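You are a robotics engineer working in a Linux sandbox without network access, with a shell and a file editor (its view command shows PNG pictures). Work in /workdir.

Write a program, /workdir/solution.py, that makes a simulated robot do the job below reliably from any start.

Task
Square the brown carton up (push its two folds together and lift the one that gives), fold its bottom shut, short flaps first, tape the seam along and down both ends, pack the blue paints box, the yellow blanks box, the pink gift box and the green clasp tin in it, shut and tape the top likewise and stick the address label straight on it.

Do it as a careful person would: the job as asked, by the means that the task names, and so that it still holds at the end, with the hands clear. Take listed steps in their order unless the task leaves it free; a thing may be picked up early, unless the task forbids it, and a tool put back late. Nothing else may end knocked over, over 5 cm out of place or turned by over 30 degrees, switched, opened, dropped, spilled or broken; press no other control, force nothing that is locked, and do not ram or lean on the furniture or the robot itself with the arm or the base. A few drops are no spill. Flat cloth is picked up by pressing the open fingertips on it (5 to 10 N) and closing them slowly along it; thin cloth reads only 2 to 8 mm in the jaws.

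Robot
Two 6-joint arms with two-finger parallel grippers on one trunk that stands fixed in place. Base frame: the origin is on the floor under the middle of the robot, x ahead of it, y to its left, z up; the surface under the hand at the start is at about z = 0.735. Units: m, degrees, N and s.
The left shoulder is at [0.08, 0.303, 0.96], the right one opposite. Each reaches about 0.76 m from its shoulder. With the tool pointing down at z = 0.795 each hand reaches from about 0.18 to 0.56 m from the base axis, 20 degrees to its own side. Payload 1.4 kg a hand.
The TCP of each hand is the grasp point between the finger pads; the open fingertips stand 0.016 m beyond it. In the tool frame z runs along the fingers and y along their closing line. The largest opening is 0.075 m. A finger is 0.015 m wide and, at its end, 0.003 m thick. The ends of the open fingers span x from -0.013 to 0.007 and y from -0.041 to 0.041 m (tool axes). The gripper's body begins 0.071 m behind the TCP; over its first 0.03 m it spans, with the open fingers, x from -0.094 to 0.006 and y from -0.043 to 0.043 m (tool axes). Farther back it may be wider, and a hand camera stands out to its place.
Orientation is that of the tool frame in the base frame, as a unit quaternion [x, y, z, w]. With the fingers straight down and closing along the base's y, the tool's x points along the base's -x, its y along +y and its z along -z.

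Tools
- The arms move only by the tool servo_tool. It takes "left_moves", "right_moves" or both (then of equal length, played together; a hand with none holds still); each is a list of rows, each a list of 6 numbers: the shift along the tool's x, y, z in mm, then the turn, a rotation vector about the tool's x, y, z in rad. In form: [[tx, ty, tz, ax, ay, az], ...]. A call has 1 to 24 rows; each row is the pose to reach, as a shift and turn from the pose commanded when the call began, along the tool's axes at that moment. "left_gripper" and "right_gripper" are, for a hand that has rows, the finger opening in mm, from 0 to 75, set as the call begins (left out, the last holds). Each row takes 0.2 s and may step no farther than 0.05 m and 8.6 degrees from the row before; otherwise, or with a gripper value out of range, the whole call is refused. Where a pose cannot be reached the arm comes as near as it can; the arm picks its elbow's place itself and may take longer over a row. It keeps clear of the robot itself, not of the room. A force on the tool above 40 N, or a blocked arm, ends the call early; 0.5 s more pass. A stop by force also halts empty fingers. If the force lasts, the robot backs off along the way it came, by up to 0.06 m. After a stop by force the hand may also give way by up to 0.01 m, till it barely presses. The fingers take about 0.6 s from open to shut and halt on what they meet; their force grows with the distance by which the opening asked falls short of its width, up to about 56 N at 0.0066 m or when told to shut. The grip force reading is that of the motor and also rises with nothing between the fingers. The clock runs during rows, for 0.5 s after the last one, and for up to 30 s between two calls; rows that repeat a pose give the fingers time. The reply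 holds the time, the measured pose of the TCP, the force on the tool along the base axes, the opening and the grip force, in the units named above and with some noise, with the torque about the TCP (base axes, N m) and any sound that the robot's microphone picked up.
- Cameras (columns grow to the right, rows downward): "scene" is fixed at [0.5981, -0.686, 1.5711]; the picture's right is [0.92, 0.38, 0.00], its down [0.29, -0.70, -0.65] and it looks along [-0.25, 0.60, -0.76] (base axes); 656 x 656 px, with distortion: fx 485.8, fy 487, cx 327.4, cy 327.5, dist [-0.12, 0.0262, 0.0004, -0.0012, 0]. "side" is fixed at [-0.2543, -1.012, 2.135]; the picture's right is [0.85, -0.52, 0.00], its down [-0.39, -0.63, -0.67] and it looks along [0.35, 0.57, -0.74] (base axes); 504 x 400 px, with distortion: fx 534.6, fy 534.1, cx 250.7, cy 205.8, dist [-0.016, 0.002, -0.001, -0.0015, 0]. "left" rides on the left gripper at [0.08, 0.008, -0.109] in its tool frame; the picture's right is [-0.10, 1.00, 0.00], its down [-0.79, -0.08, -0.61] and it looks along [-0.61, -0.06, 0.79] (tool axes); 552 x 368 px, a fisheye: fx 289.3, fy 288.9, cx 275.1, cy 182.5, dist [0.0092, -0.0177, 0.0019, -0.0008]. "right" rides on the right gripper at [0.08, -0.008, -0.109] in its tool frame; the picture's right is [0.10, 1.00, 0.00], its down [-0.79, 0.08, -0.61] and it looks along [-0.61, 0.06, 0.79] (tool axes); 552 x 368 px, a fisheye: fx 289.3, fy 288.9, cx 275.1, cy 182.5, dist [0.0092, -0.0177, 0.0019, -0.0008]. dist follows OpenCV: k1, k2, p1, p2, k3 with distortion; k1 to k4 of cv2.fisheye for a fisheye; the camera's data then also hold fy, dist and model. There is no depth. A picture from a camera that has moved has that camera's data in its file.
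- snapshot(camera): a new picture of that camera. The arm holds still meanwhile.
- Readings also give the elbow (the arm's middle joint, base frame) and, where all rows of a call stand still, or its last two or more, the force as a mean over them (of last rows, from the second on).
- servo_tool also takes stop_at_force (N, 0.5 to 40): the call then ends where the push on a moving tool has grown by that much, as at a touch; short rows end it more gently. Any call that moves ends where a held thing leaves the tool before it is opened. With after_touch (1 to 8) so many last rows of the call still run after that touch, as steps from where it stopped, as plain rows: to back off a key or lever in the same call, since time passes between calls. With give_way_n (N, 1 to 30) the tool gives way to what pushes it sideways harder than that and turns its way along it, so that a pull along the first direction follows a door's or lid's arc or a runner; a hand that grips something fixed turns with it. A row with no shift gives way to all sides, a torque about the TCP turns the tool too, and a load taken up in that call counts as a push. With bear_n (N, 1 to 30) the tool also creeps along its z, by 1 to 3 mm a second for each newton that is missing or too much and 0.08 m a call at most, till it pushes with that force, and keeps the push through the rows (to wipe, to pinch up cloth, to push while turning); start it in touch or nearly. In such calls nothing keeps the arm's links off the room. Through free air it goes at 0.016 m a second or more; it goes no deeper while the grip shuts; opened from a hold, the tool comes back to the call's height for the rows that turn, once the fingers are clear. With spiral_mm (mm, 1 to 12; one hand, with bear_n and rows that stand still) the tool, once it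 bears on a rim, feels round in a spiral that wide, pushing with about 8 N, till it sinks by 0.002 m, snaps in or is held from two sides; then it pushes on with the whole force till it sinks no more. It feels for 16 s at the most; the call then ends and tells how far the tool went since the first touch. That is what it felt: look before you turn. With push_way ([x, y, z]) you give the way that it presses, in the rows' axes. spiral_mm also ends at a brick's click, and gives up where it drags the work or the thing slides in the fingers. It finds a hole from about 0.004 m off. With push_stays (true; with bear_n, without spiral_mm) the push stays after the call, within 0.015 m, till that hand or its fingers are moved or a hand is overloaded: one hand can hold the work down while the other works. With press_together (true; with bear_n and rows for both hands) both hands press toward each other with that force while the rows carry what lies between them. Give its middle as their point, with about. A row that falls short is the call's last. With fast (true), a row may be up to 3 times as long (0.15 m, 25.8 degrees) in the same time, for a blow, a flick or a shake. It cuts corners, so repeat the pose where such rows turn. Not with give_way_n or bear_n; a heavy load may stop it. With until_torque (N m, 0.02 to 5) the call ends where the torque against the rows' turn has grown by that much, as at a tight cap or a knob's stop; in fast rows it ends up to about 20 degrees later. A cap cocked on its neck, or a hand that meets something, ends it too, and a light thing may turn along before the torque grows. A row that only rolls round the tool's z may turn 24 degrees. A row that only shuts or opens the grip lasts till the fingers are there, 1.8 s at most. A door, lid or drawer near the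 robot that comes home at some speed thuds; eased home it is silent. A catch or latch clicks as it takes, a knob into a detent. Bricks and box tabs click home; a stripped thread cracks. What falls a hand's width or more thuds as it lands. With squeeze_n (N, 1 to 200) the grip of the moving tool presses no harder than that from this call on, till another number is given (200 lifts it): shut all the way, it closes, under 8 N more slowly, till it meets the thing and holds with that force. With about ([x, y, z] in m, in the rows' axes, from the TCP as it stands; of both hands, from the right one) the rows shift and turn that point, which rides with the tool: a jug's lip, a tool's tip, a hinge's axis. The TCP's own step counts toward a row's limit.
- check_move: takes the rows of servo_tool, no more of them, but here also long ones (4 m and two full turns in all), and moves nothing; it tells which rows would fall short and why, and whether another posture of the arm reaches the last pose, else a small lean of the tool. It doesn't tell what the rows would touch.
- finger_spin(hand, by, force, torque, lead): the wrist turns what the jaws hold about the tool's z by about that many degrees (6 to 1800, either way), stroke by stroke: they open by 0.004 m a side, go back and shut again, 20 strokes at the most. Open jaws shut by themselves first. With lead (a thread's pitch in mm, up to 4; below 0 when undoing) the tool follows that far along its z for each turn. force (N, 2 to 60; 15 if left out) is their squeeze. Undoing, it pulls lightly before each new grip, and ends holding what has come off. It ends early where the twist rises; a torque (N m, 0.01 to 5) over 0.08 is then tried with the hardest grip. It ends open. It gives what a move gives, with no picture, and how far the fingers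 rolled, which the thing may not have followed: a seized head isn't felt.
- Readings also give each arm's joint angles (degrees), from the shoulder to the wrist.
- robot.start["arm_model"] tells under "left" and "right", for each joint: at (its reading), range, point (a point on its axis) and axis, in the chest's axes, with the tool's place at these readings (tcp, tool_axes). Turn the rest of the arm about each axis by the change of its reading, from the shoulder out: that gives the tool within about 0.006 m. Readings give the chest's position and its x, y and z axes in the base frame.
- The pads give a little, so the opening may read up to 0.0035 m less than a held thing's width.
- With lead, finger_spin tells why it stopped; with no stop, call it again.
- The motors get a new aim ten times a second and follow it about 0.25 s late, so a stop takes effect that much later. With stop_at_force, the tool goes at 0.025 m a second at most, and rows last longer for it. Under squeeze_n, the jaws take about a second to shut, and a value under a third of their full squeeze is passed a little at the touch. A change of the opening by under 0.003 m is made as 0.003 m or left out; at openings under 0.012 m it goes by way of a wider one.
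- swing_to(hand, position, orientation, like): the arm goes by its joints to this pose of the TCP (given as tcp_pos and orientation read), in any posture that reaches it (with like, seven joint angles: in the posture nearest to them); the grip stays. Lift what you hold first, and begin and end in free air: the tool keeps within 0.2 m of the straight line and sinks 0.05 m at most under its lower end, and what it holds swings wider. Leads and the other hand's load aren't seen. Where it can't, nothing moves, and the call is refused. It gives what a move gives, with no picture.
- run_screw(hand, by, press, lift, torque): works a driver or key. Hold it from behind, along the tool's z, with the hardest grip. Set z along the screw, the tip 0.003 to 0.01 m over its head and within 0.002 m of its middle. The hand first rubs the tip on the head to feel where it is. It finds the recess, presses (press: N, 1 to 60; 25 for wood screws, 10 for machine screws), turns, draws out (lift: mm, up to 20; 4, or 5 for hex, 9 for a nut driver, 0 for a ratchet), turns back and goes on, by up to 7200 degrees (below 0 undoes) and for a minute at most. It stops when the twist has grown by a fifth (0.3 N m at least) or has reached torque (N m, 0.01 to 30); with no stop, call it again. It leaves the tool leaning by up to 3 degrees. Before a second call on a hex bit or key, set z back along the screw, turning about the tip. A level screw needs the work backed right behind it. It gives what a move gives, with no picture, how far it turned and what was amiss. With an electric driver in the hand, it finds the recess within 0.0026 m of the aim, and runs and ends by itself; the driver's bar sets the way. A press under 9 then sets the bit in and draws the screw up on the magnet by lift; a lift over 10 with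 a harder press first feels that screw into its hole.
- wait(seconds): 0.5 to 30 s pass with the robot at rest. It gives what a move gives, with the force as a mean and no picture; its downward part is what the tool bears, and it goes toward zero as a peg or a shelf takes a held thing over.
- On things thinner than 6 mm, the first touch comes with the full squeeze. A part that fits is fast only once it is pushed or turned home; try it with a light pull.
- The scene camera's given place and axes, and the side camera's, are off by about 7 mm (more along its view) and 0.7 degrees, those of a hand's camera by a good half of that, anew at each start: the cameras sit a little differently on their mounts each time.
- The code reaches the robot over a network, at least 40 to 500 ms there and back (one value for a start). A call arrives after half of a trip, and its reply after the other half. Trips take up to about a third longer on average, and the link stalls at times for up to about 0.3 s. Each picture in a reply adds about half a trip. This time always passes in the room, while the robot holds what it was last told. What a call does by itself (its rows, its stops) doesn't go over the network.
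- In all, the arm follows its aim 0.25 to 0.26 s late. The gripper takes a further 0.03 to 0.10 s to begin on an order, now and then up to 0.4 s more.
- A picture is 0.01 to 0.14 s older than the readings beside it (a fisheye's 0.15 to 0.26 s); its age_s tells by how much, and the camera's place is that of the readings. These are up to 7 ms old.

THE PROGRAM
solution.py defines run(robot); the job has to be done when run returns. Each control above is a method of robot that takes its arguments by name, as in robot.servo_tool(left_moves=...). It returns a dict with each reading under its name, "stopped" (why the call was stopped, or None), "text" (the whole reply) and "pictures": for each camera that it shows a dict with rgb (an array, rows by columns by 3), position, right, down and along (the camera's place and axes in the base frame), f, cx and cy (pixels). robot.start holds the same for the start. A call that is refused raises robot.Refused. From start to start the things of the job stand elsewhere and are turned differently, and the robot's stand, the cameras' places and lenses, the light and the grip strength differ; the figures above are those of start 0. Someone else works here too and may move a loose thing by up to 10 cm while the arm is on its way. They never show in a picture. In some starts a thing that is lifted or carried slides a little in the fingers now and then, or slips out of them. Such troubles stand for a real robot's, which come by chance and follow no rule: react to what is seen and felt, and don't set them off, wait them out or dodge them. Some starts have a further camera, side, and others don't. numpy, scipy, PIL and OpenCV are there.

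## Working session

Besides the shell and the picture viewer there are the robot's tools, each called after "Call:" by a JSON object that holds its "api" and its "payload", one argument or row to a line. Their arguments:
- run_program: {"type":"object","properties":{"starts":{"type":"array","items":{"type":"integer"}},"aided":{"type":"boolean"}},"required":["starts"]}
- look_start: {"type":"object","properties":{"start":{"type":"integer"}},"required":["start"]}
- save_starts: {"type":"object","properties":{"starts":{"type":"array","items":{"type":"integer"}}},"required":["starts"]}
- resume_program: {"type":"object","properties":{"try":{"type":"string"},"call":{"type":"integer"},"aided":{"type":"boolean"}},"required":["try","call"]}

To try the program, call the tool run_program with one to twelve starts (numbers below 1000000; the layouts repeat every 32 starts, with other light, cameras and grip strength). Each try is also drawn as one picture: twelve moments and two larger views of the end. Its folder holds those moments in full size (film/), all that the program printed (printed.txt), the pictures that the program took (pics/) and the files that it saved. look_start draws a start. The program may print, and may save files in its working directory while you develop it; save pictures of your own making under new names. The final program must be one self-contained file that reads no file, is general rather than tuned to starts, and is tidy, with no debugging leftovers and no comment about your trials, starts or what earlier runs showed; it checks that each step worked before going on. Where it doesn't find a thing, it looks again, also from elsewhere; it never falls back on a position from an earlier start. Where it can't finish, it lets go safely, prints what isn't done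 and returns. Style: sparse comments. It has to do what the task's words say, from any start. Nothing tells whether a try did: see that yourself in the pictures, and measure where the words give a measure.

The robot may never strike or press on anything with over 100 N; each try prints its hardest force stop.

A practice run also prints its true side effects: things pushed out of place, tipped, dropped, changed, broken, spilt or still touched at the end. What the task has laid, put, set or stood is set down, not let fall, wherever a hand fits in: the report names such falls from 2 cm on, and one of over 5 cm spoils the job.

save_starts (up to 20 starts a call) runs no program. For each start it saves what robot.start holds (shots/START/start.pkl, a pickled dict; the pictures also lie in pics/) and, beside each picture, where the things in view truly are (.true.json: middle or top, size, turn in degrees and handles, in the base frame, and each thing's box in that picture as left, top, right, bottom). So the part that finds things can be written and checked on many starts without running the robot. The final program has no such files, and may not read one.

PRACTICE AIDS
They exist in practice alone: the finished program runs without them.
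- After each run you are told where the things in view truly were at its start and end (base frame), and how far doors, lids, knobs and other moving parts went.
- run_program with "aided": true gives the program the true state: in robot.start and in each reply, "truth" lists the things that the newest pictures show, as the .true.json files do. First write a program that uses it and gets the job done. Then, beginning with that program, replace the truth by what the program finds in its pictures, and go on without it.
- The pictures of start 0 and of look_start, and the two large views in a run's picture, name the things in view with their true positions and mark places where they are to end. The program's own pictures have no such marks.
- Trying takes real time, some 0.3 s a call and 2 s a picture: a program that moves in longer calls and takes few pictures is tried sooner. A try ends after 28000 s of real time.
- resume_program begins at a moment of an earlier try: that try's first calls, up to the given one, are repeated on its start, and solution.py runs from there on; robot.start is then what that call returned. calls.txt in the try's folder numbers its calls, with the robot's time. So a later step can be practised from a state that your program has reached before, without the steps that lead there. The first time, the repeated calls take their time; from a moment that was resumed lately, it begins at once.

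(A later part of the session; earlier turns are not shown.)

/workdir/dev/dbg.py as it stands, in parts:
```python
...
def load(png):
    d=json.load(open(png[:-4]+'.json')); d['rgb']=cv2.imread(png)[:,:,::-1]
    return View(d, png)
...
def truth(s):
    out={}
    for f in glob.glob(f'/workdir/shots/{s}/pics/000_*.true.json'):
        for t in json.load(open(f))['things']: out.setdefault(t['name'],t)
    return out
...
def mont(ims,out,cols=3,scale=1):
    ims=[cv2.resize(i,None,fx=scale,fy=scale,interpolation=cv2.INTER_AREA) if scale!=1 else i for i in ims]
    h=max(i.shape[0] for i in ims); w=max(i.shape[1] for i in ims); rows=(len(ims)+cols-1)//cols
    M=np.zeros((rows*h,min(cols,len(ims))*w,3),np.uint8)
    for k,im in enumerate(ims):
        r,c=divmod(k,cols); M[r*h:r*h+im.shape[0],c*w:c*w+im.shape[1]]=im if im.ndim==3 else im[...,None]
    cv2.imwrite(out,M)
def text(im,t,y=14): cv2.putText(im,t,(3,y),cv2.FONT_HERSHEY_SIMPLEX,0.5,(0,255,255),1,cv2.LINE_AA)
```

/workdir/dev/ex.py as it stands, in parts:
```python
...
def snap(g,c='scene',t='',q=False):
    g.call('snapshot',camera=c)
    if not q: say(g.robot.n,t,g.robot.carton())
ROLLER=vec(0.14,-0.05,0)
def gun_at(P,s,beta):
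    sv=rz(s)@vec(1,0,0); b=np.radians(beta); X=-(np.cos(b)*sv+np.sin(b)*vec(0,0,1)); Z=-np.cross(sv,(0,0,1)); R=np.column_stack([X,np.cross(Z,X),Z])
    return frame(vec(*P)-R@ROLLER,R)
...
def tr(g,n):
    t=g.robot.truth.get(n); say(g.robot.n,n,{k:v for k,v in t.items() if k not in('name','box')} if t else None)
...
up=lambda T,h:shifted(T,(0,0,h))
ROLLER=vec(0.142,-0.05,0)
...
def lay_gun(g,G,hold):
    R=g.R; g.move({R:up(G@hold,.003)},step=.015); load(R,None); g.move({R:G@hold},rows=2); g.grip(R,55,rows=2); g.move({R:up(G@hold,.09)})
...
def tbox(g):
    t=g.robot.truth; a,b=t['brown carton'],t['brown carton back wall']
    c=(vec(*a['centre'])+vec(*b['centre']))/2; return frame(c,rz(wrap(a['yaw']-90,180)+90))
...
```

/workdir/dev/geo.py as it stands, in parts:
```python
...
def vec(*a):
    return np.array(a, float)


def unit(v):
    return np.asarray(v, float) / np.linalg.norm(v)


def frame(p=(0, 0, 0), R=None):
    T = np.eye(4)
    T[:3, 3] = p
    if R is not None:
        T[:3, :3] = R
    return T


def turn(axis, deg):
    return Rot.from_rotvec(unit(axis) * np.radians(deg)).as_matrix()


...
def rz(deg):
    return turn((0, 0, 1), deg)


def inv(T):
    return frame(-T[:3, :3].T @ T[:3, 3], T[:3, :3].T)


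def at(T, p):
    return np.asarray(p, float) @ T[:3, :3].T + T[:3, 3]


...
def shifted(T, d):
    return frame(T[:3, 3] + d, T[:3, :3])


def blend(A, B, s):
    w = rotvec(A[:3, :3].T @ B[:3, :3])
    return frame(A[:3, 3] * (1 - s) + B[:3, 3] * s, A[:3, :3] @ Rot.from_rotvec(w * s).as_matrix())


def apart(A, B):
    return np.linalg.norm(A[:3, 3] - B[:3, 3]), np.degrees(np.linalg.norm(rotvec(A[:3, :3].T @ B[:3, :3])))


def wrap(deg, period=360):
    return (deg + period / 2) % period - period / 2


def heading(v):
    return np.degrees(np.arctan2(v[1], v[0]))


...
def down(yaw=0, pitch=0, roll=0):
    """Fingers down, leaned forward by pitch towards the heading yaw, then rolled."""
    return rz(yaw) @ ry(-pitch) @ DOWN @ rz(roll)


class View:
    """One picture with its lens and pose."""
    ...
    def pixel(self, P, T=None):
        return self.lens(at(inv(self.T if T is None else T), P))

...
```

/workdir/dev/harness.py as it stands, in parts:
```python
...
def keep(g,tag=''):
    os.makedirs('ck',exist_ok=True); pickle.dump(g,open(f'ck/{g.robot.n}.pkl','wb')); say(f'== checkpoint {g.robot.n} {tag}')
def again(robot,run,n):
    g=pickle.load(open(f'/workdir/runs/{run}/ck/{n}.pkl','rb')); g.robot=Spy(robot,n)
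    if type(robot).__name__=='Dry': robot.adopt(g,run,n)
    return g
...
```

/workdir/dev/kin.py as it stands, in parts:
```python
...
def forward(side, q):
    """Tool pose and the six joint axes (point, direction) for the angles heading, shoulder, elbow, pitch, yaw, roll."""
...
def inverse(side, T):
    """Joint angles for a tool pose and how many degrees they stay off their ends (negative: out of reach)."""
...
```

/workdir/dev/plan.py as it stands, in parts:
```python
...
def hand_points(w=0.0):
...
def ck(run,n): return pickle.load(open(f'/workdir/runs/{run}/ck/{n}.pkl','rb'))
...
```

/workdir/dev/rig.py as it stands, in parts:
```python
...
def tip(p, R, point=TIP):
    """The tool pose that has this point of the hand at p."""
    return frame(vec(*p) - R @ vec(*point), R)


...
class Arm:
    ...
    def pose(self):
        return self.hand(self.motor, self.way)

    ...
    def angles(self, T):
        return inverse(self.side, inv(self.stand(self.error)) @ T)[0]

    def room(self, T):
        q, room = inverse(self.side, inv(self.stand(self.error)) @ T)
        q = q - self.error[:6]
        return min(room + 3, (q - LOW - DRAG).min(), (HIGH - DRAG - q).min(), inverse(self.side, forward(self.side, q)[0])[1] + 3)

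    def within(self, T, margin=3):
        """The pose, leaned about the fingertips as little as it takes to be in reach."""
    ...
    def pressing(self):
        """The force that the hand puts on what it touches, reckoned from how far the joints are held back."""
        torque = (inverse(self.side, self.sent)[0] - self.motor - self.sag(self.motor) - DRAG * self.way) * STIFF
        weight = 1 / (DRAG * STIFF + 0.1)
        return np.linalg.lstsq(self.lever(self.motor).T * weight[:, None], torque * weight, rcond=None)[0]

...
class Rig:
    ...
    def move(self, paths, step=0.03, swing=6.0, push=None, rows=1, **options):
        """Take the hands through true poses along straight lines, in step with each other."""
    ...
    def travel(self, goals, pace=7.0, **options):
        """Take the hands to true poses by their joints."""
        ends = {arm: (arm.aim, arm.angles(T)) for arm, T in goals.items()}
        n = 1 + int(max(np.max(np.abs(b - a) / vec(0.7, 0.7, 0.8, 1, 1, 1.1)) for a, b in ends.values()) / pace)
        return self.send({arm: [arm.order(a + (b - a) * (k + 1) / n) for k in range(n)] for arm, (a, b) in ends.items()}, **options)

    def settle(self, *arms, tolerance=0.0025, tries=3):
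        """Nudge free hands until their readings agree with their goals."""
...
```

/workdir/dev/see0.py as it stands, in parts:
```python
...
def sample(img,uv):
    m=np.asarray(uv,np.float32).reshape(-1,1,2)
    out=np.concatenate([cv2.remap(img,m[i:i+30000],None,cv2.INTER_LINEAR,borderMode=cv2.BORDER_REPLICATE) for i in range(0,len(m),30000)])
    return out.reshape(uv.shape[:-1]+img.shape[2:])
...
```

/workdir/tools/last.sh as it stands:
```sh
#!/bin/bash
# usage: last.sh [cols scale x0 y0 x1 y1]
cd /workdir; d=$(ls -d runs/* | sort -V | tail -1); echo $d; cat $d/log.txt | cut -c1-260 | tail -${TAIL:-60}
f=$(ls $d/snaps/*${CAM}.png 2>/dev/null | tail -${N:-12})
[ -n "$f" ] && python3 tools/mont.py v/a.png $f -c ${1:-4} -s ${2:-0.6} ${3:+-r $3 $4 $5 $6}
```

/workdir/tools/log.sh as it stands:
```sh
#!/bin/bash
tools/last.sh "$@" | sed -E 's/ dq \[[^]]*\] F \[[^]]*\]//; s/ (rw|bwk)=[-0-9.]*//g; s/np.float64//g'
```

View /workdir/v/a.png

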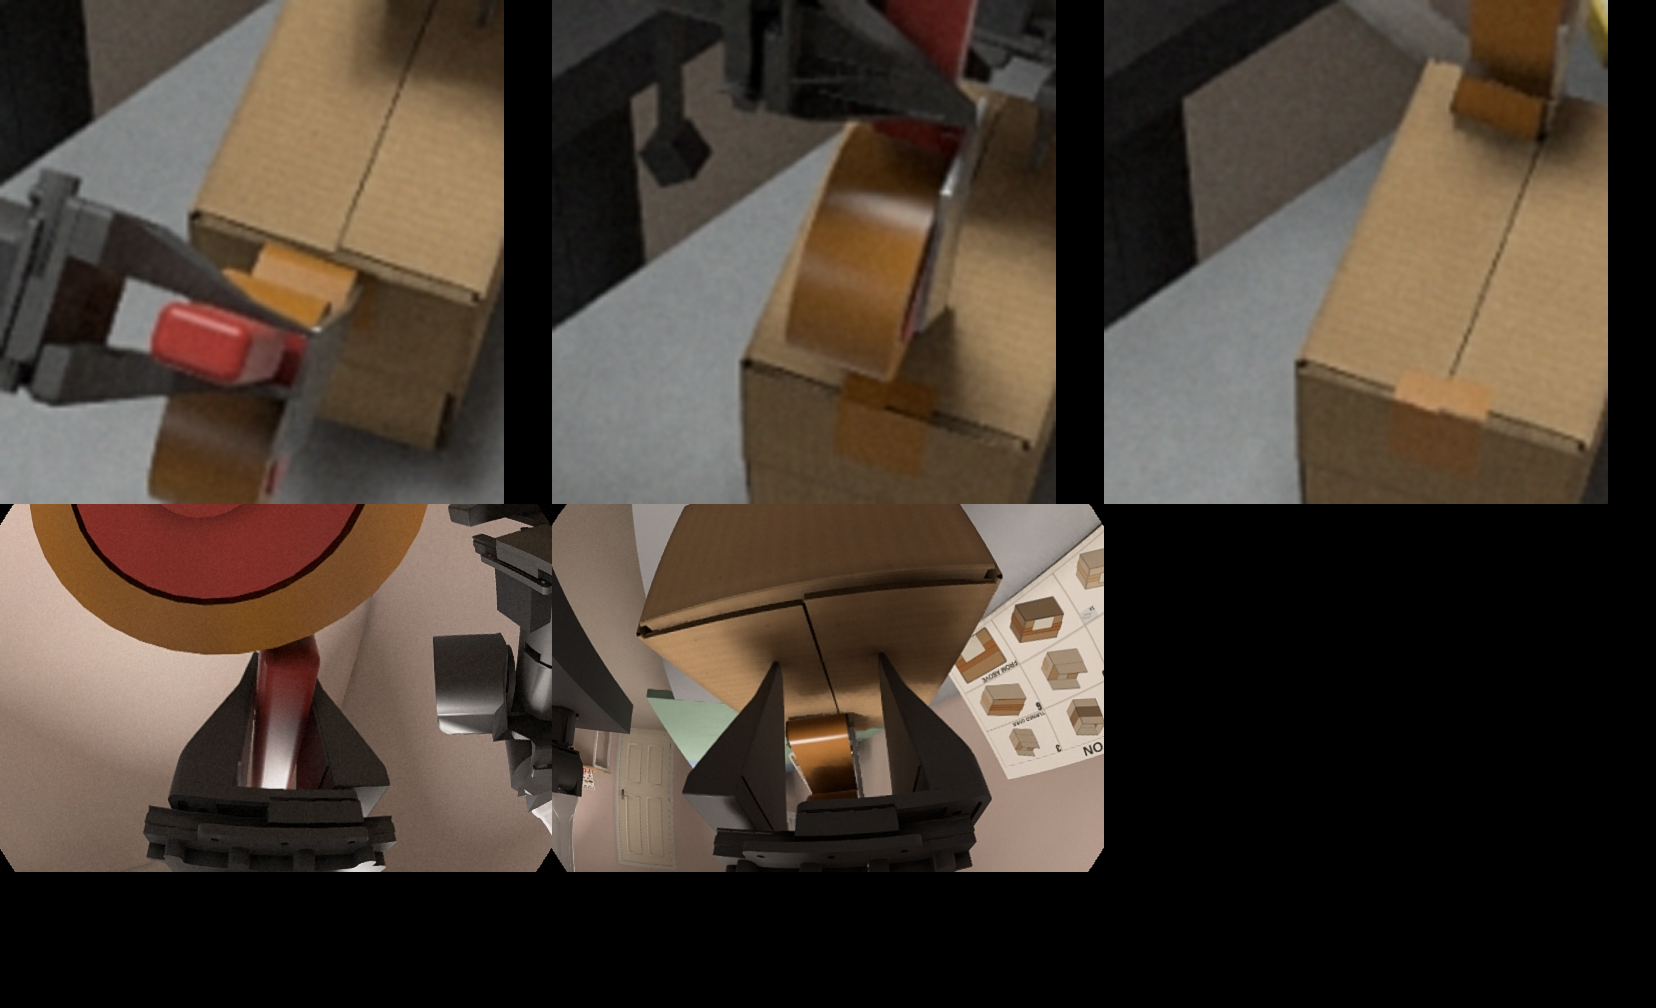

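```bash
cd /workdir; python3 - <<'E'
import sys; sys.path.insert(0,'dev')
from dbg import *
t=truth(10)['red tape gun']; print(t); print((vec(*t['handles'][0])-t['centre'])@rz(t['yaw']))
E
cat >> dev/ex.py <<'E'
def true_gun(g,G):
    t=g.robot.truth['red tape gun']; c=vec(*t['centre']); d=unit(vec(*t['handles'][0])-c); m=G[:3,:3]@unit(vec(-.087,-.021,-.006))
    w=np.cross(m,d); return frame(c,Rot.from_rotvec(w).as_matrix()@G[:3,:3])
E
cat > solution.py <<'E'
import sys; sys.path.insert(0,'/workdir/dev')
from ex import *
@guarded
def run(robot):
    g=again(robot,'041_start10',146); L,R=g.arms; O=vec(0,0,0); Z=vec(0,0,1); snap(g,q=1)
    V=frame((-0.052,-0.021,-0.006),down(180))
    B=tbox(g); s=heading(B[:3,0]); X=B[:3,0]; P=lambda x,z: at(B,(x,-.006,z))
    def ro(t,look=True):
        say(g.robot.n,t,'roller',(at(inv(B),at(R.pose,R.contact))*1000).round(0),'P',(R.pressing@B[:3,:3]).round(1))
        if look: snap(g,q=1); say('    true',(at(inv(tbox(g)),at(true_gun(g,R.pose@inv(V)),ROLLER))*1000).round(0))
    go=lambda x,z,b,F,**k: g.move({R:gun_at(P(x,z),s,b)@V},push={R:F},**k)
    ro('now'); go(.09,.07,45,O); go(.08,.11,50,O); go(-.10,.11,70,O); go(-.10,.09,70,O); ro('over')
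    go(-.10,.071,70,O,step=.008); ro('down',0)
    x=-.10
    for F in (1,2,3.5,5):
        go(x,.071,70,-Z*F,rows=2); x+=.02; go(x,.071,70,-Z*F,step=.007); ro(F)
    keep(g)
    go(.03,.071,60,-Z*5,step=.01); ro('on'); go(.09,.071,45,-Z*5,step=.01); ro('on'); keep(g)
E
python3 tools/dry.py; tail -3 /tmp/dry/log.txt | cut -c1-200
```

```text
{'name': 'red tape gun', 'centre': [0.446, -0.252, 0.764], 'size': [0.307, 0.125, 0.058], 'yaw': 2.0, 'tilt': 0, 'foot_top_z': [0.735, 0.793], 'handles': [[0.354, -0.273, 0.764]], 'box': [257, 223, 348, 275]}
[-0.09267685 -0.01777645  0.        ]
dry seconds 20.400000000000002
    true [83. 20. 61.]
== checkpoint 170 
real time 0
```

Call:
{"api": "resume_program", "payload": {
  "try": "041_start10",
  "call": 146,
  "aided": true
}}

```text
start 10: the program ran to its end; ended at 227 s after 24 calls; force stops 0; side effects: order gun is still touched; picture: runs/042_start10/film.png
truly, at the start (base frame, m): brown carton middle [0.423, 0.124, 0.737], turned -90.0 degrees; blue paints box middle [0.332, 0.482, 0.754], turned -51.0 degrees; brown carton inside top [0.378, 0.124, 0.813], turned -90.0 degrees; yellow blanks box middle [0.291, 0.311, 0.752], turned 64.0 degrees; pink gift box middle [0.424, 0.381, 0.749], turned 3.0 degrees; green clasp tin middle [0.391, -0.422, 0.752], turned -113.0 degrees; address label middle [0.558, 0.384, 0.81], turned -90.0 degrees; brown carton back bottom flap middle [0.334, -0.026, 0.746], turned to 0.0 degrees (shut 90.0, open 0.0); brown carton back wall middle [0.423, -0.026, 0.746], turned to 178.0 degrees (shut 90.0, open 0.0); brown carton right wall middle [0.423, -0.061, 0.739], turned to 2.0 degrees (shut 90.0, open 0.0); brown carton front bottom flap middle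 [0.334, 0.124, 0.737], turned to 0.0 degrees (shut 90.0, open 0.0); brown carton left bottom flap middle [0.338, 0.159, 0.743], turned to 0.0 degrees (shut 90.0, open 0.0); brown carton back top flap middle [0.512, -0.026, 0.746], turned to 0.0 degrees (shut 90.0, open 0.0); brown carton left wall middle [0.423, 0.159, 0.743], turned to 2.0 degrees (shut 90.0, open 0.0); red tape gun middle [0.446, -0.252, 0.764], turned 2.0 degrees; brown carton front top flap middle [0.512, 0.124, 0.737], turned to 0.0 degrees (shut 90.0, open 0.0)
truly, at the end (base frame, m): brown carton middle [0.503, 0.041, 0.861], turned 119.0 degrees; blue paints box middle [0.332, 0.482, 0.754], turned -51.0 degrees; brown carton inside top [0.435, 0.004, 0.906], turned 119.0 degrees; yellow blanks box middle [0.291, 0.311, 0.752], turned 64.0 degrees; pink gift box middle [0.424, 0.381, 0.749], turned 3.0 degrees; green clasp tin middle [0.391, -0.422, 0.752], turned -113.0 degrees; address label middle [0.558, 0.384, 0.81], turned -90.0 degrees; red tape gun middle [0.362, 0.131, 1.058], turned -66.0 degrees; brown carton right bottom flap middle [0.402, 0.068, 0.905], turned to 95.1 degrees (shut 90.0, open 0.0); brown carton right wall middle [0.382, 0.101, 0.861], turned to 91.4 degrees (shut 90.0, open 0.0); brown carton front bottom flap middle [0.469, 0.023, 0.912], turned to 89.8 degrees (shut 90.0, open 0.0); brown carton back bottom flap middle [0.403, -0.018, 0.912], turned to 90.4 degrees (shut 90.0, open 0.0); brown carton back wall middle [0.369, -0.036, 0.861], turned to 88.6 degrees (shut 90.0, open 0.0); brown carton right top flap middle [0.383, 0.101, 0.777], turned to -0.0 degrees (shut 90.0, open 0.0); brown carton left bottom flap middle [0.47, -0.063, 0.905], turned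 to 94.6 degrees (shut 90.0, open 0.0); label feeder middle [0.584, 0.384, 0.772], turned -90.0 degrees
truly, parts that move: brown carton back bottom flap turns from 90 (shut) to 0 (open) degrees: 0 at the start, 0 to 90.7 on the way, 90.4 at the end; brown carton back wall turns from 90 (shut) to 0 (open) degrees: 178 at the start, 88.6 to 178 on the way, 88.6 at the end; brown carton right wall turns from 90 (shut) to 0 (open) degrees: 2 at the start, 2 to 91.4 on the way, 91.4 at the end; brown carton front bottom flap turns from 90 (shut) to 0 (open) degrees: 0 at the start, 0 to 90 on the way, 89.8 at the end; brown carton left bottom flap turns from 90 (shut) to 0 (open) degrees: 0 at the start, 0 to 99.3 on the way, 94.6 at the end; brown carton back top flap turns from 90 (shut) to 0 (open) degrees: 0 at the start, 0 to 0 on the way, 0 at the end; brown carton left wall turns from 90 (shut) to 0 (open) degrees: 2 at the start, 2 to 91.4 on the way, 91.4 at the end; brown carton front top flap turns from 90 (shut) to 0 (open) degrees: 0 at the start, -0.4 to 0.8 on the way, 0.8 at the end
```

```bash
cd /workdir; TAIL=46 N=3 CAM=scene tools/log.sh 3 1.5 200 150 460 420
```

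```text
runs/042_start10
147 now roller [85. 10. 67.] P [ 0.7  0.6 -5.2]
    true [82. 16. 61.]
152 over roller [-94.  -6.  87.] P [0.5 2.3 1.8]
    true [-76.  -5.  78.]
  [154] servo_tool None ['heard: rip']
154 down roller [-93. -12.  75.] P [0.6 3.  1.6]
156 1 roller [-76. -12.  74.] P [0.6 3.  0.4]
    true [-59.  -6.  65.]
159 2 roller [-55. -11.  74.] P [-0.   1.4 -1.5]
    true [-37.  -5.  65.]
  [162] servo_tool None ['heard: snap, rip']
162 3.5 roller [-34. -12.  73.] P [ 0.   1.6 -2.8]
    true [-18.  -6.  65.]
  [165] servo_tool None ['heard: rip']
165 5 roller [-13. -13.  73.] P [ 0.2  2.2 -3.8]
    true [ 1. -6. 65.]
== checkpoint 166 
  [167] servo_tool None ['heard: rip']
167 on roller [21. -4. 70.] P [ 0.7  0.2 -4.8]
    true [24.  2. 63.]
  [169] servo_tool None ['heard: rip']
169 on roller [83. -4. 69.] P [ 0.7  0.1 -4.6]
    true [81.  1. 62.]
== checkpoint 170 
real time 47
```

View /workdir/v/a.png

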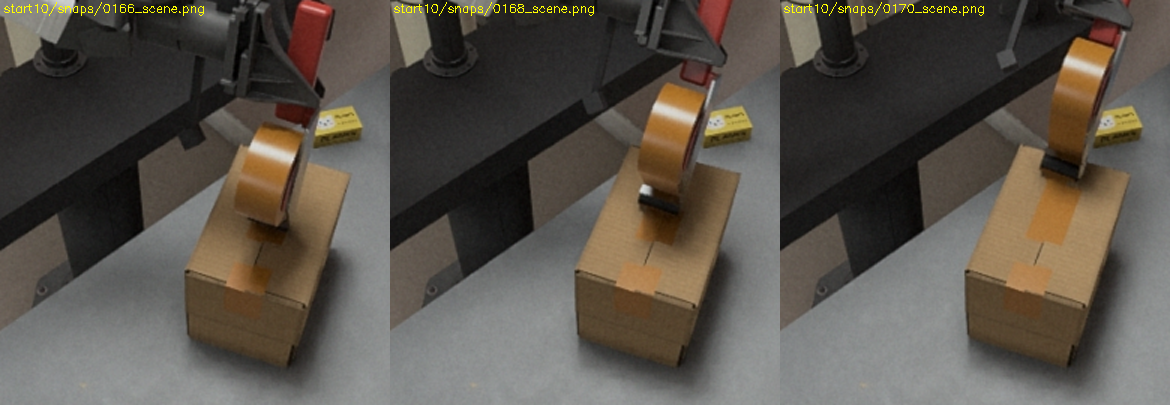

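```bash
cd /workdir; cat > /tmp/scan.py <<'E'
import sys; sys.path.insert(0,'/workdir/dev')
from plan import *
from scipy.spatial import cKDTree
V=frame((-0.052,-0.021,-0.006),down(180))
def rr(side,T): return inverse(side,T)[1]
rows=[]
for top in (.914,.84):
  print('top',top)
  for s in (115,130,145,160,175):
    line=[]
    for x in (.36,.42,.48,.52):
      for y in (-.2,-.1,0,.1):
        B=frame((x,y,top),rz(s)); P=lambda a,z:at(B,(a,0,z))
        r=lambda a,z,bs:max(rr(-1,gun_at(P(a,z),s,b)@V) for b in bs)
        m=min(r(-.14,-.05,(105,115,130)),r(-.122,0,(105,115)),r(0,.012,(60,)),r(.122,.012,(35,48)),r(.135,-.055,(35,48)))
        line.append('%3d'%max(m,-9))
      line.append('|')
    print(s,' '.join(line))
E
python3 /tmp/scan.py; python3 - <<'E'
import sys; sys.path.insert(0,'/workdir/dev')
from dbg import *
for s in range(32):
    t=truth(s); c=t.get('brown carton'); g=t.get('red tape gun'); n=t.get('green clasp tin')
    f=lambda o:'(%.2f %.2f %4d)'%(*o['centre'][:2],o['yaw']) if o else '-'
    print(s,'C',f(c),'G',f(g),'T',f(n),'B',f(t.get('blue paints box')),f(t.get('yellow blanks box')),f(t.get('pink gift box')),'L',f(t.get('address label')))
E
```

```text
top 0.914
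115  24  26  25   9 |  29  35  32   1 |  31  37  39  -9 |  32  39  43  -9 |
130  14  28  36  36 |  14  30  37  42 |  18  31  38  48 |  23  32  39  53 |
145   1  17  31  38 |   2  16  31  38 |   5  20  31  40 |   9  24  31  13 |
160  -7   3  19  32 |  -3   3  20  32 |  -6   7   4  -9 |  -9  -9  -9  -9 |
175  -9  -2   5  23 |  -9   0   2  -9 |  -9  -9  -9  -9 |  -9  -9  -9  -9 |
top 0.84
115   6  15  15  16 |   8  19  18  18 |  11  22  24   4 |  13  24  28  -9 |
130   0   9  19  21 |   0  10  22  27 |   2  12  24  34 |   4  14  26  41 |
145  -9   1  11  24 |  -9   1  11  24 |  -4   3  13  26 |  -1   5  15  27 |
160  -9  -9   2  13 |  -9  -7   3  14 |  -9  -1   5  -3 |  -9  -9  -9  -9 |
175  -9  -9  -4   5 |  -9  -9  -1  -9 |  -9  -9  -9  -9 |  -9  -9  -9  -9 |
0 C (0.47 0.15 -104) G - T (0.35 -0.42 -178) B (0.33 0.33 -118) (0.43 0.44   83) (0.34 0.55 -115) L (0.61 0.31  -91)
1 C - G - T (0.57 -0.36   75) B (0.64 0.57   47) (0.50 0.40   92) (0.50 0.57  -93) L (0.67 0.41  -90)
2 C (0.44 0.13  -79) G - T (0.33 -0.43  -71) B (0.48 0.29    2) (0.35 0.31   33) (0.49 0.42   23) L (0.60 0.35  -83)
3 C - G - T (0.38 -0.57  150) B (0.33 0.42  119) (0.30 0.18 -114) (0.40 0.26   97) L (0.61 0.20  -88)
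4 C - G - T (0.45 -0.36  117) B (0.55 0.53  -44) (0.64 0.38   77) (0.77 0.20 -148) L (0.79 0.40  -82)
5 C (0.39 -0.03  -63) G - T (0.34 -0.51  127) B (0.42 0.39  -98) (0.27 0.34  -63) (0.39 0.17  169) L (0.53 0.21  -83)
6 C - G - T (0.58 -0.48   93) B (0.51 0.43  167) (0.41 0.40  -86) (0.45 0.55  120) L (0.62 0.47  -98)
7 C (0.48 0.18  -78) G (0.50 -0.17    2) T (0.37 -0.32   95) B (0.35 0.62 -109) (0.31 0.50 -115) (0.32 0.36  -93) L (0.59 0.45  -67)
8 C - G - T (0.46 -0.54  143) B (0.36 0.40  129) (0.35 0.15  126) (0.49 0.17   15) L (0.61 0.23  -90)
9 C (0.41 0.13  -98) G - T (0.30 -0.42  100) B (0.41 0.40  154) (0.30 0.39 -117) (0.28 0.28   51) L (0.61 0.35  -89)
10 C (0.42 0.12  -90) G (0.45 -0.25    2) T (0.39 -0.42 -113) B (0.33 0.48  -51) (0.29 0.31   64) (0.42 0.38    3) L (0.56 0.38  -90)
11 C (0.29 0.01  -86) G - T (0.43 -0.55   89) B (0.35 0.20  -11) (0.24 0.22  103) (0.29 0.34   42) L (0.59 0.17  -78)
12 C - G (0.40 -0.25    2) T (0.34 -0.37  104) B (0.29 0.52  116) (0.40 0.45 -150) (0.24 0.33 -172) L (0.51 0.38  -90)
13 C (0.42 0.12  -90) G - T (0.29 -0.45  125) B (0.30 0.41  -15) (0.37 0.30   98) (0.46 0.45  175) L (0.56 0.38  -90)
14 C - G - T (0.34 -0.49   91) B (0.41 0.41 -120) (0.30 0.36  -73) (0.38 0.26   30) L (0.63 0.21  -99)
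15 C - G - T (0.41 -0.38 -133) B (0.72 0.33 -168) (0.43 0.57   84) (0.44 0.45 -104) L (0.56 0.50 -117)
16 C - G - T (0.49 -0.50    5) B (0.46 0.27   89) (0.32 0.31  -98) (0.57 0.10  -61) L (0.57 0.29  -92)
17 C - G - T (0.36 -0.43   28) B (0.58 0.46 -114) (0.43 0.23  -75) (0.57 0.36  -81) L (0.66 0.33  -90)
18 C - G - T (0.44 -0.55  140) B (0.60 0.36  -25) (0.48 0.15 -179) (0.58 0.17 -119) L (0.71 0.23  -88)
19 C - G - T (0.45 -0.57  147) B (0.50 0.37  122) (0.38 0.28   81) (0.35 0.10  123) L (0.61 0.19 -112)
20 C (0.42 0.07  -90) G - T (0.28 -0.47  113) B (0.39 0.43 -175) (0.28 0.30  -70) (0.48 0.24  -96) L (0.56 0.33  -90)
21 C - G - T (0.47 -0.59  173) B (0.43 0.34  150) (0.36 0.15 -142) (0.47 0.14  167) L (0.61 0.16 -111)
22 C (0.47 0.07  -90) G (0.50 -0.30    2) T (0.33 -0.42   27) B (0.41 0.49  -75) (0.36 0.23 -163) (0.48 0.28 -109) L (0.61 0.33  -90)
23 C (0.42 0.12  -90) G - T (0.32 -0.45  175) B (0.44 0.46  -56) (0.33 0.39  -49) (0.41 0.29  -15) L (0.56 0.38  -90)
24 C (0.33 0.14  -62) G - T (0.35 -0.38  -20) B (0.36 0.43   12) (0.27 0.32  -20) (0.34 0.57  -10) L (0.54 0.44  -96)
25 C - G (0.40 -0.25    2) T (0.35 -0.43 -115) B (0.27 0.53 -126) (0.27 0.36  -15) (0.39 0.50  113) L (0.51 0.38  -90)
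26 C - G - T (0.39 -0.40   13) B (0.37 0.47   -3) (0.39 0.35  116) (0.61 0.25 -141) L (0.56 0.39  -94)
27 C (0.37 0.06    6) G (0.44 -0.25    1) T (0.35 -0.37   32) B (0.41 0.36  145) (0.60 0.32  127) (0.31 0.43  164) L (0.55 0.44  -85)
28 C (0.37 0.02  -90) G (0.52 -0.24    5) T (0.41 -0.43 -178) B (0.33 0.43  -22) (0.27 0.29  138) (0.40 0.30   50) L (0.56 0.32  -57)
29 C (0.36 0.15  -81) G - T (0.44 -0.29 -101) B (0.48 0.35 -178) (0.37 0.35   71) (0.40 0.47  -83) L (0.60 0.42  -86)
30 C - G - T (0.38 -0.38 -172) B (0.43 0.54   33) (0.37 0.41  -96) (0.56 0.35  -17) L (0.66 0.38  -90)
31 C (0.44 0.07  -93) G - T (0.55 -0.49   -5) B (0.39 0.26 -109) (0.53 0.46  144) (0.52 0.29   53) L (0.63 0.26  -63)
```

```bash
cd /workdir; cat >> dev/plan.py <<'E'
def gun_points():
    P=[(x,-.021+y,-.006+z) for x in np.linspace(-.152,-.02,10) for y in (-.012,.012) for z in (-.018,.018)]
    P+=[(.038+.053*np.cos(a),.006+.053*np.sin(a),z) for a in np.arange(20)*np.pi/10 for z in (-.028,0,.025)]
    P+=[(.142+.012*np.cos(a),-.05+.012*np.sin(a),z) for a in np.arange(6)*np.pi/3 for z in (-.028,0,.025)]+[(.131,-.027,z) for z in (-.028,0,.025)]
    return np.array(P)
def full_points(arm,T,w=0.0):
    q=arm.angles(T); _,J,A=forward(arm.side,q); out=[at(T,hand_points(w))]
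    bend=J[2]-.06*(rz(q[0])@ry(q[1]+q[2]))[:,0]
    for a,b,r in ((J[1],J[2],.036),(J[2],bend,.036),(bend,J[3],.028),(J[3],J[4],.036)):
        u=unit(b-a); n=A[1]; m=np.cross(u,n)
        for t in np.linspace(-.08,1.08,12): out.append([a+(b-a)*t+r*(np.cos(k)*n+np.sin(k)*m) for k in np.arange(8)*np.pi/4])
    return np.vstack(out)
def gap(P,Q):
    from scipy.spatial import cKDTree
    return cKDTree(P).query(Q)[0].min()
E
cat > /tmp/scan.py <<'E'
import sys; sys.path.insert(0,'/workdir/dev')
from plan import *
from scipy.spatial import cKDTree
g=ck('042_start10',170); L,R=g.arms
for a in g.arms: a.error=a.error*0
V=frame((-0.052,-0.021,-0.006),down(180)); GP=gun_points()
for top in (.914,.84):
  for x,y in ((.36,0),(.44,-.06),(.44,.03),(.52,0)):
    for s in (105,118,130,142):
        B=frame((x,y,top),rz(s)); P=lambda a,z:at(B,(a,0,z)); best=(-9,)
        for b in (20,35,48):
            G=[gun_at(P(a,z),s,b) for a,z in ((.07,.012),(.122,.012),(.135,-.055))]
            rr=min(R.room(T@V) for T in G)
            if rr<4: continue
            tree=cKDTree(np.vstack([at(T,GP) for T in G]+[full_points(R,T@V,.022) for T in G]))
            for px in (-.04,0,.04):
              for h in (-90,-70,-50,-30):
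                for lean in (15,30,45):
                    T=tip(at(B,(px,-.05,0)),down(h,lean)); rl=L.room(T)
                    if rl<5: continue
                    c=tree.query(full_points(L,T))[0].min()
                    if c>best[0]: best=(c,b,round(rr),px,h,lean,round(rl))
        print(top,x,y,s,round(best[0]*1000),best[1:])
E
time python3 /tmp/scan.py
```

```text
0.914 0.36 0 105 5 (35, 16, -0.04, -30, 30, 45)
0.914 0.36 0 118 4 (20, 22, 0.04, -70, 30, 45)
0.914 0.36 0 130 10 (48, 35, -0.04, -70, 45, 58)
0.914 0.36 0 142 17 (48, 30, -0.04, -90, 45, 45)
0.914 0.44 -0.06 105 6 (20, 24, 0, -30, 45, 66)
0.914 0.44 -0.06 118 6 (20, 29, 0.04, -70, 30, 36)
0.914 0.44 -0.06 130 12 (35, 25, -0.04, -70, 45, 54)
0.914 0.44 -0.06 142 25 (48, 28, -0.04, -90, 45, 30)
0.914 0.44 0.03 105 4 (48, 21, -0.04, -30, 30, 40)
0.914 0.44 0.03 118 5 (35, 32, 0, -70, 30, 34)
0.914 0.44 0.03 130 5 (20, 31, 0, -70, 45, 52)
0.914 0.44 0.03 142 9 (20, 19, 0.04, -90, 30, 27)
0.914 0.52 0 105 3 (48, 21, 0, -30, 45, 63)
0.914 0.52 0 118 6 (20, 39, 0, -70, 45, 42)
0.914 0.52 0 130 6 (20, 28, 0, -50, 45, 60)
0.914 0.52 0 142 16 (20, 16, 0, -70, 45, 46)
0.84 0.36 0 105 6 (35, 16, -0.04, -30, 45, 57)
0.84 0.36 0 118 5 (35, 24, -0.04, -30, 30, 61)
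0.84 0.36 0 130 10 (48, 20, -0.04, -70, 45, 58)
0.84 0.36 0 142 19 (48, 12, -0.04, -90, 45, 45)
0.84 0.44 -0.06 105 14 (20, 24, -0.04, -30, 45, 71)
0.84 0.44 -0.06 118 10 (20, 19, 0, -90, 45, 46)
0.84 0.44 -0.06 130 31 (20, 5, -0.04, -70, 45, 59)
0.84 0.44 -0.06 142 31 (48, 6, -0.04, -90, 45, 46)
0.84 0.44 0.03 105 5 (48, 25, 0, -70, 30, 48)
0.84 0.44 0.03 118 8 (20, 30, 0.04, -70, 15, 33)
0.84 0.44 0.03 130 6 (20, 22, -0.04, -70, 30, 45)
0.84 0.44 0.03 142 16 (48, 16, -0.04, -70, 45, 52)
0.84 0.52 0 105 4 (48, 34, 0, -30, 30, 30)
0.84 0.52 0 118 13 (20, 33, -0.04, -70, 45, 34)
0.84 0.52 0 130 9 (20, 18, -0.04, -50, 45, 65)
0.84 0.52 0 142 10 (35, 10, -0.04, -50, 45, 67)
real	0m12.318s
user	0m12.499s
sys	0m0.020s
```

```bash
cd /workdir; cat > tools/rect.py <<'E'
"""rectified views of the seam (start wall, top) from scene snapshots: rect.py files..."""
import sys; sys.path.insert(0,'/workdir/dev')
from dbg import *; from see0 import sample
out=[]
for f in sys.argv[1:]:
    p,t=pickle.load(open(f,'rb')); v=View(p); t={x['name']:x for x in t}; a=t['brown carton']; n=t['brown carton inside']
    B=frame((*n['top'][:2],a['centre'][2]),rz(wrap(a['yaw']-90,180)+90))
    u,y=np.meshgrid(np.arange(-.22,.13,.0005),np.arange(.09,-.09,-.0005))
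    P=np.dstack([np.maximum(u,-.111),y,.053+np.minimum(u+.111,0)])
    im=np.ascontiguousarray(sample(v.rgb,v.pixel(at(B,P)))[:,:,::-1])
    for k in range(-20,13,1): cv2.line(im,(int((k*.01+.22)/.0005),0),(int((k*.01+.22)/.0005),20 if k%5==0 else 8),(255,255,255))
    text(im,f[-26:],350); out.append(im)
mont(out,'v/a.png',2)
E
python3 tools/rect.py runs/041_start10/snaps/0146_scene.pkl runs/042_start10/snaps/0170_scene.pkl
```

```text
(no output)
```

View /workdir/v/a.png

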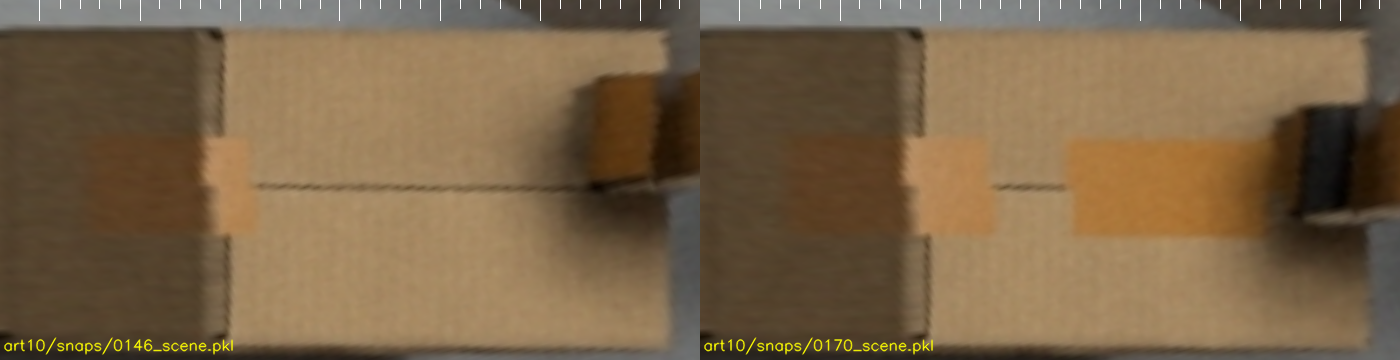

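```bash
cd /workdir; cat > dev/job.py <<'E'
from ex import *
O,UP=vec(0,0,0),vec(0,0,1)
REVERSED=frame((-0.052,-0.021,-0.006),down(180))
def note(g,t,*arms):
    say(g.robot.n,t,*['%s miss %s P %s'%(a.name[0],((at(a.pose,a.contact)-at(a.goal,a.contact))*1000).round(0),a.pressing.round(1)) for a in arms])
def seebox(g,s=115):
    snap(g); t=g.robot.truth; a=t['brown carton']; yaw=a['yaw']+90
    c=vec(*a['centre'])+rz(a['yaw'])@vec(0,.075,0)
    return frame(c,rz(s+wrap(a['yaw']-s,180)))
def tape_pass(g,B,reach,release):
    L,R=g.arms; X=B[:3,0]; s=heading(X); g.grasp=REVERSED
    def go(x,z,b,F=O,**k): g.move({R:gun_at(at(B,(x,0,z+.053)),s,b)@g.grasp},push={R:F},**k)
    def ro(t): say(g.robot.n,t,'roller',(at(inv(B),at(R.pose,R.contact))*1000-(0,0,53)).round(0),'P',(R.pressing@B[:3,:3]).round(1))
    go(-.15,.04,115); snap(g,q=1); snap(g,'left',q=1)
    g.grasp=inv(true_gun(g,R.pose@inv(g.grasp)))@R.pose; load(R,g.grasp); say('grasp',(g.grasp[:3,3]*1000).round(0),apart(g.grasp,REVERSED))
    go(-.15,-.046,122); g.settle(R); ro('near')
    go(-.124,-.046,122,X*1.5,step=.012); go(-.124,-.046,122,X*4,rows=2); ro('wall')
    go(-.124,-.010,115,X*4+UP*.5,step=.007); ro('up')
    go(-.122,.004,110,X*2.2,step=.005); ro('edge')
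    go(-.114,.012,105,X*.5-UP*1.5,step=.005); ro('over')
    go(-.104,.012,100,-UP*5,step=.005); ro('top')
    go(-.02,.012,95,X*.5-UP*5,step=.009); ro('top')
    if release:
        g.move({L:L.goal},rows=3,push={L:O}); g.move({L:L.within(shifted(L.goal,X*.09+UP*.04))}); g.travel({L:frame((.36,.45,.98),down(20,15))})
        go(.055,.012,88,X*.5-UP*5,step=.009); ro('top')
    x=.055 if release else -.02
    go(x,.012,115,-UP*3); go(x,.012,126,-UP*3); ro('tilt')
    go(x-.02,.09,110); ro('off')
def clasp_pose(B,axis,arm,half,z,toe,lean):
    """closed fingertips on the wall whose outward normal has this heading"""
    n=rz(axis)@vec(1,0,0); fwd=axis-90*arm.side
    return tip(B[:3,3]+n*half+UP*z,turn(np.cross(UP,n),toe)@down(fwd,lean))
def quarter(g,B,to,z=.03,look=True):
    """turn the carton clockwise by two fingertips"""
    L,R=g.arms; s=heading(B[:3,0]); k=int(np.round((s-130)/90)); a0=s-90*k; half=(.1118,.0768)[k%2]
    def poses(B,a,gap,z): return {arm:arm.within(clasp_pose(B,a+90-90*arm.side,arm,half+gap+.003,z,18,25)) for arm in g.arms}
    def squeeze(a,F): return {arm:-arm.side*F*(rz(a)@vec(1,0,0)) for arm in g.arms}
    g.travel(poses(B,a0,.03,z+.07),left_gripper=0,right_gripper=0); g.move(poses(B,a0,.02,z)); g.move(poses(B,a0,0,z),step=.008,push=squeeze(a0,1)); g.move(poses(B,a0,0,z),rows=2,push=squeeze(a0,5)); note(g,'clasp',L,R)
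    by=wrap(heading(to[:3,0])-s); n=int(abs(by)/30+.99)
    for i in range(n):
        way=[poses(blend(B,to,u),a0+by*u,0,z) for u in (i+np.arange(1,5)/4)/n]
        g.move({arm:[w[arm] for w in way] for arm in g.arms},push=squeeze(a0+by*(i+1)/n,5),swing=9); note(g,'turn',L,R)
        if look: snap(g)
    g.move(poses(to,a0+by,0,z),rows=2,push=squeeze(0,0)); g.move(poses(to,a0+by,.02,z)); g.move(poses(to,a0+by,.03,z+.07))
E
cat > solution.py <<'E'
import sys; sys.path.insert(0,'/workdir/dev')
from job import *
@guarded
def run(robot):
    g=again(robot,'039_start10',123); L,R=g.arms
    B=seebox(g); say(B[:3,3])
    tape_pass(g,B,0,True); snap(g); keep(g)
    G=frame((0.55,-0.40,0.764),rz(-82))
    g.move({R:gun_at(at(B,(-.2,0,.11)),119,115)@REVERSED})
    g.travel({R:up(G@REVERSED,.17)}); g.move({R:up(G@REVERSED,.07)}); lay_gun(g,G,REVERSED); tr(g,'red tape gun')
    g.move({R:frame((.33,-.25,.98),down(0,20))})
    B=seebox(g); keep(g)
    quarter(g,B,frame(B[:3,3],rz(40))); B=seebox(g,40); keep(g)
    quarter(g,B,frame(B[:3,3],rz(-55))); B=seebox(g); keep(g)
E
python3 tools/dry.py; tail -3 /tmp/dry/log.txt | cut -c1-200
```

```text
EXC  try: f(robot)
         ~^^^^^^^
  File "/workdir/solution.py", line 14, in run
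    quarter(g,B,frame(B[:3,3],rz(-55))); B=seebox(g); keep(g)
    ~~~~~~~^^^^^^^^^^^^^^^^^^^^^^^^^^^^
  File "/workdir/dev/job.py", line 42, in quarter
    g.move({arm:[w[arm] for w in way] for arm in g.arms},push=squeeze(a0+by*(i+1)/n,5),swing=9); note(g,'turn',L,R)
    ~~~~~~^^^^^^^^^^^^^^^^^^^^^^^^^^^^^^^^^^^^^^^^^^^^^^^^^^^^^^^^^^^^^^^^^^^^^^^^^^^^^^^^^^^^^
  File "/workdir/dev/rig.py", line 167, in move
    raise Failure(f'the {arm.name} hand cannot reach there')
rig.Failure: the right hand cannot reach there

dry seconds 76.4
rig.Failure: the right hand cannot reach there

real time 1
```

Call:
{"api": "resume_program", "payload": {
  "try": "039_start10",
  "call": 123,
  "aided": true
}}

```text
start 10: the program ran to its end; ended at 236 s after 39 calls; force stops 1, the hardest at 40 N; side effects: order right is still touched; order left is still touched; picture: runs/043_start10/film.png
truly, at the start (base frame, m): brown carton middle [0.423, 0.124, 0.737], turned -90.0 degrees; blue paints box middle [0.332, 0.482, 0.754], turned -51.0 degrees; brown carton inside top [0.378, 0.124, 0.813], turned -90.0 degrees; yellow blanks box middle [0.291, 0.311, 0.752], turned 64.0 degrees; pink gift box middle [0.424, 0.381, 0.749], turned 3.0 degrees; green clasp tin middle [0.391, -0.422, 0.752], turned -113.0 degrees; address label middle [0.558, 0.384, 0.81], turned -90.0 degrees; brown carton back bottom flap middle [0.334, -0.026, 0.746], turned to 0.0 degrees (shut 90.0, open 0.0); brown carton back wall middle [0.423, -0.026, 0.746], turned to 178.0 degrees (shut 90.0, open 0.0); brown carton right wall middle [0.423, -0.061, 0.739], turned to 2.0 degrees (shut 90.0, open 0.0); brown carton front bottom flap middle [0.334, 0.124, 0.737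], turned to 0.0 degrees (shut 90.0, open 0.0); brown carton left bottom flap middle [0.338, 0.159, 0.743], turned to 0.0 degrees (shut 90.0, open 0.0); brown carton back top flap middle [0.512, -0.026, 0.746], turned to 0.0 degrees (shut 90.0, open 0.0); brown carton left wall middle [0.423, 0.159, 0.743], turned to 2.0 degrees (shut 90.0, open 0.0); red tape gun middle [0.446, -0.252, 0.764], turned 2.0 degrees; brown carton front top flap middle [0.512, 0.124, 0.737], turned to 0.0 degrees (shut 90.0, open 0.0)
truly, at the end (base frame, m): brown carton middle [0.466, 0.159, 0.861], turned 68.0 degrees; blue paints box middle [0.332, 0.482, 0.754], turned -51.0 degrees; yellow blanks box middle [0.291, 0.311, 0.752], turned 64.0 degrees; pink gift box middle [0.424, 0.381, 0.749], turned 3.0 degrees; green clasp tin middle [0.391, -0.422, 0.752], turned -113.0 degrees; address label middle [0.558, 0.384, 0.81], turned -90.0 degrees; brown carton left wall middle [0.354, 0.087, 0.861], turned to 87.4 degrees (shut 90.0, open 0.0); brown carton right wall middle [0.438, 0.294, 0.861], turned to 87.4 degrees (shut 90.0, open 0.0); brown carton right bottom flap middle [0.423, 0.259, 0.905], turned to 95.0 degrees (shut 90.0, open 0.0); brown carton left bottom flap middle [0.37, 0.121, 0.905], turned to 94.4 degrees (shut 90.0, open 0.0); brown carton left top flap middle [0.355, 0.087, 0.777], turned to 1.0 degrees (shut 90.0, open 0.0); brown carton back bottom flap middle [0.355, 0.211, 0.935], turned to 53.3 degrees (shut 90.0, open 0.0); brown carton right top flap middle [0.438, 0.294, 0.777], turned to -0.0 degrees (shut 90.0, open 0.0); brown carton front bottom flap middle [0.438, 0.17, 0.935], turned to 52.7 degrees (shut 90.0, open 0.0); brown carton back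 wall middle [0.326, 0.222, 0.861], turned to 92.6 degrees (shut 90.0, open 0.0); brown carton back top flap middle [0.327, 0.222, 0.773], turned to 0.9 degrees (shut 90.0, open 0.0)
truly, parts that move: brown carton back bottom flap turns from 90 (shut) to 0 (open) degrees: 0 at the start, 0 to 90.6 on the way, 53.3 at the end; brown carton back wall turns from 90 (shut) to 0 (open) degrees: 178 at the start, 88.5 to 178 on the way, 92.6 at the end; brown carton right wall turns from 90 (shut) to 0 (open) degrees: 2 at the start, 2 to 91.5 on the way, 87.4 at the end; brown carton front bottom flap turns from 90 (shut) to 0 (open) degrees: 0 at the start, 0 to 89.9 on the way, 52.7 at the end; brown carton left bottom flap turns from 90 (shut) to 0 (open) degrees: 0 at the start, 0 to 95.6 on the way, 94.4 at the end; brown carton back top flap turns from 90 (shut) to 0 (open) degrees: 0 at the start, 0 to 1 on the way, 0.9 at the end; brown carton left wall turns from 90 (shut) to 0 (open) degrees: 2 at the start, 2 to 88 on the way, 87.4 at the end; brown carton front top flap turns from 90 (shut) to 0 (open) degrees: 0 at the start, -1 to 0.8 on the way, 0.8 at the end
EXC f'the {arm.name} hand cannot reach there')
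rig.Failure: the right hand cannot reach there
```

```bash
cd /workdir; TAIL=70 N=10 CAM=scene tools/log.sh 5 0.85 170 90 490 420 | sed -E 's/ (bbfk|fbf|lbf|rbf|lw)=(9[0-9]|89)[0-9.]*//g'
```

```text
runs/043_start10
124  C[0.503, 0.038, 0.861] y119 t90
[0.437 0.002 0.861]
grasp [-62. -28. -19.] ((0.018107762381043967), (2.774059647141847))
131 near roller [-144.    3.  -46.] P [-0.1 -0.4 -0.1]
133 wall roller [-124.   -7.  -38.] P [ 4.3  0.6 -1.3]
  [134] servo_tool None ['heard: rip']
134 up roller [-118.    2.   -9.] P [3.5 0.3 0.5]
135 edge roller [-119.    2.    2.] P [1.7 1.3 1. ]
136 over roller [-123.    6.   -2.] P [1.2 0.8 0.7]
137 top roller [-123.   29.  -30.] P [1.7 0.3 0.3]
138 top roller [-108.   31.  -27.] P [ 8.4  0.4 -0.9]
  [141] servo_tool None ['heard: snap']
142 top roller [ 39.  37. -34.] P [ 0.3 -1.3 -1. ]
144 tilt roller [ 45.  18. -24.] P [ 0.7 -0.4 -0.1]
145 off roller [ 34. -11. 102.] P [-0.2  1.5 -0.3]
146  C[0.474, 0.198, 0.861] y90 t90 bbfk=53.4 fbf=52.7 lw=87.4
== checkpoint 146 
  [152] servo_tool stopped in row 2 (right hand): the force on the tool passed its limit at 40 N (the readings are from after the stop); the commanded pose is now the measured one []
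154 red tape gun {'centre': [0.549, -0.404, 0.764], 'size': [0.307, 0.125, 0.058], 'yaw': -80.0, 'tilt': 0, 'foot_top_z': [0.735, 0.793], 'handles': [[0.515, -0.315, 0.764]], 'n': 154}
156  C[0.474, 0.198, 0.861] y90 t90 bbfk=53.4 fbf=52.7
== checkpoint 156 
160 clasp l miss [ 0. -1.  2.] P [-1.  -4.4  1.1] r miss [-3. -1. -0.] P [ 0.8  5.1 -0.1]
161 turn l miss [-4. -2.  1.] P [-2.2 -3.7  1.2] r miss [-0. -5. -2.] P [2.2 4.9 0.2]
162  C[0.466, 0.159, 0.861] y68 t90 bbfk=53.3 fbf=52.7 lw=87.4
Traceback (most recent call last):
  File "/workdir/dev/harness.py", line 49, in run
    try: f(robot)
         ~^^^^^^^
  File "solution.py", line 13, in run
    quarter(g,B,frame(B[:3,3],rz(40))); B=seebox(g,40); keep(g)
    ~~~~~~~^^^^^^^^^^^^^^^^^^^^^^^^^^^
  File "/workdir/dev/job.py", line 42, in quarter
    g.move({arm:[w[arm] for w in way] for arm in g.arms},push=squeeze(a0+by*(i+1)/n,5),swing=9); note(g,'turn',L,R)
    ~~~~~~^^^^^^^^^^^^^^^^^^^^^^^^^^^^^^^^^^^^^^^^^^^^^^^^^^^^^^^^^^^^^^^^^^^^^^^^^^^^^^^^^^^^^
  File "/workdir/dev/rig.py", line 167, in move
    raise Failure(f'the {arm.name} hand cannot reach there')
rig.Failure: the right hand cannot reach there

real time 71
```

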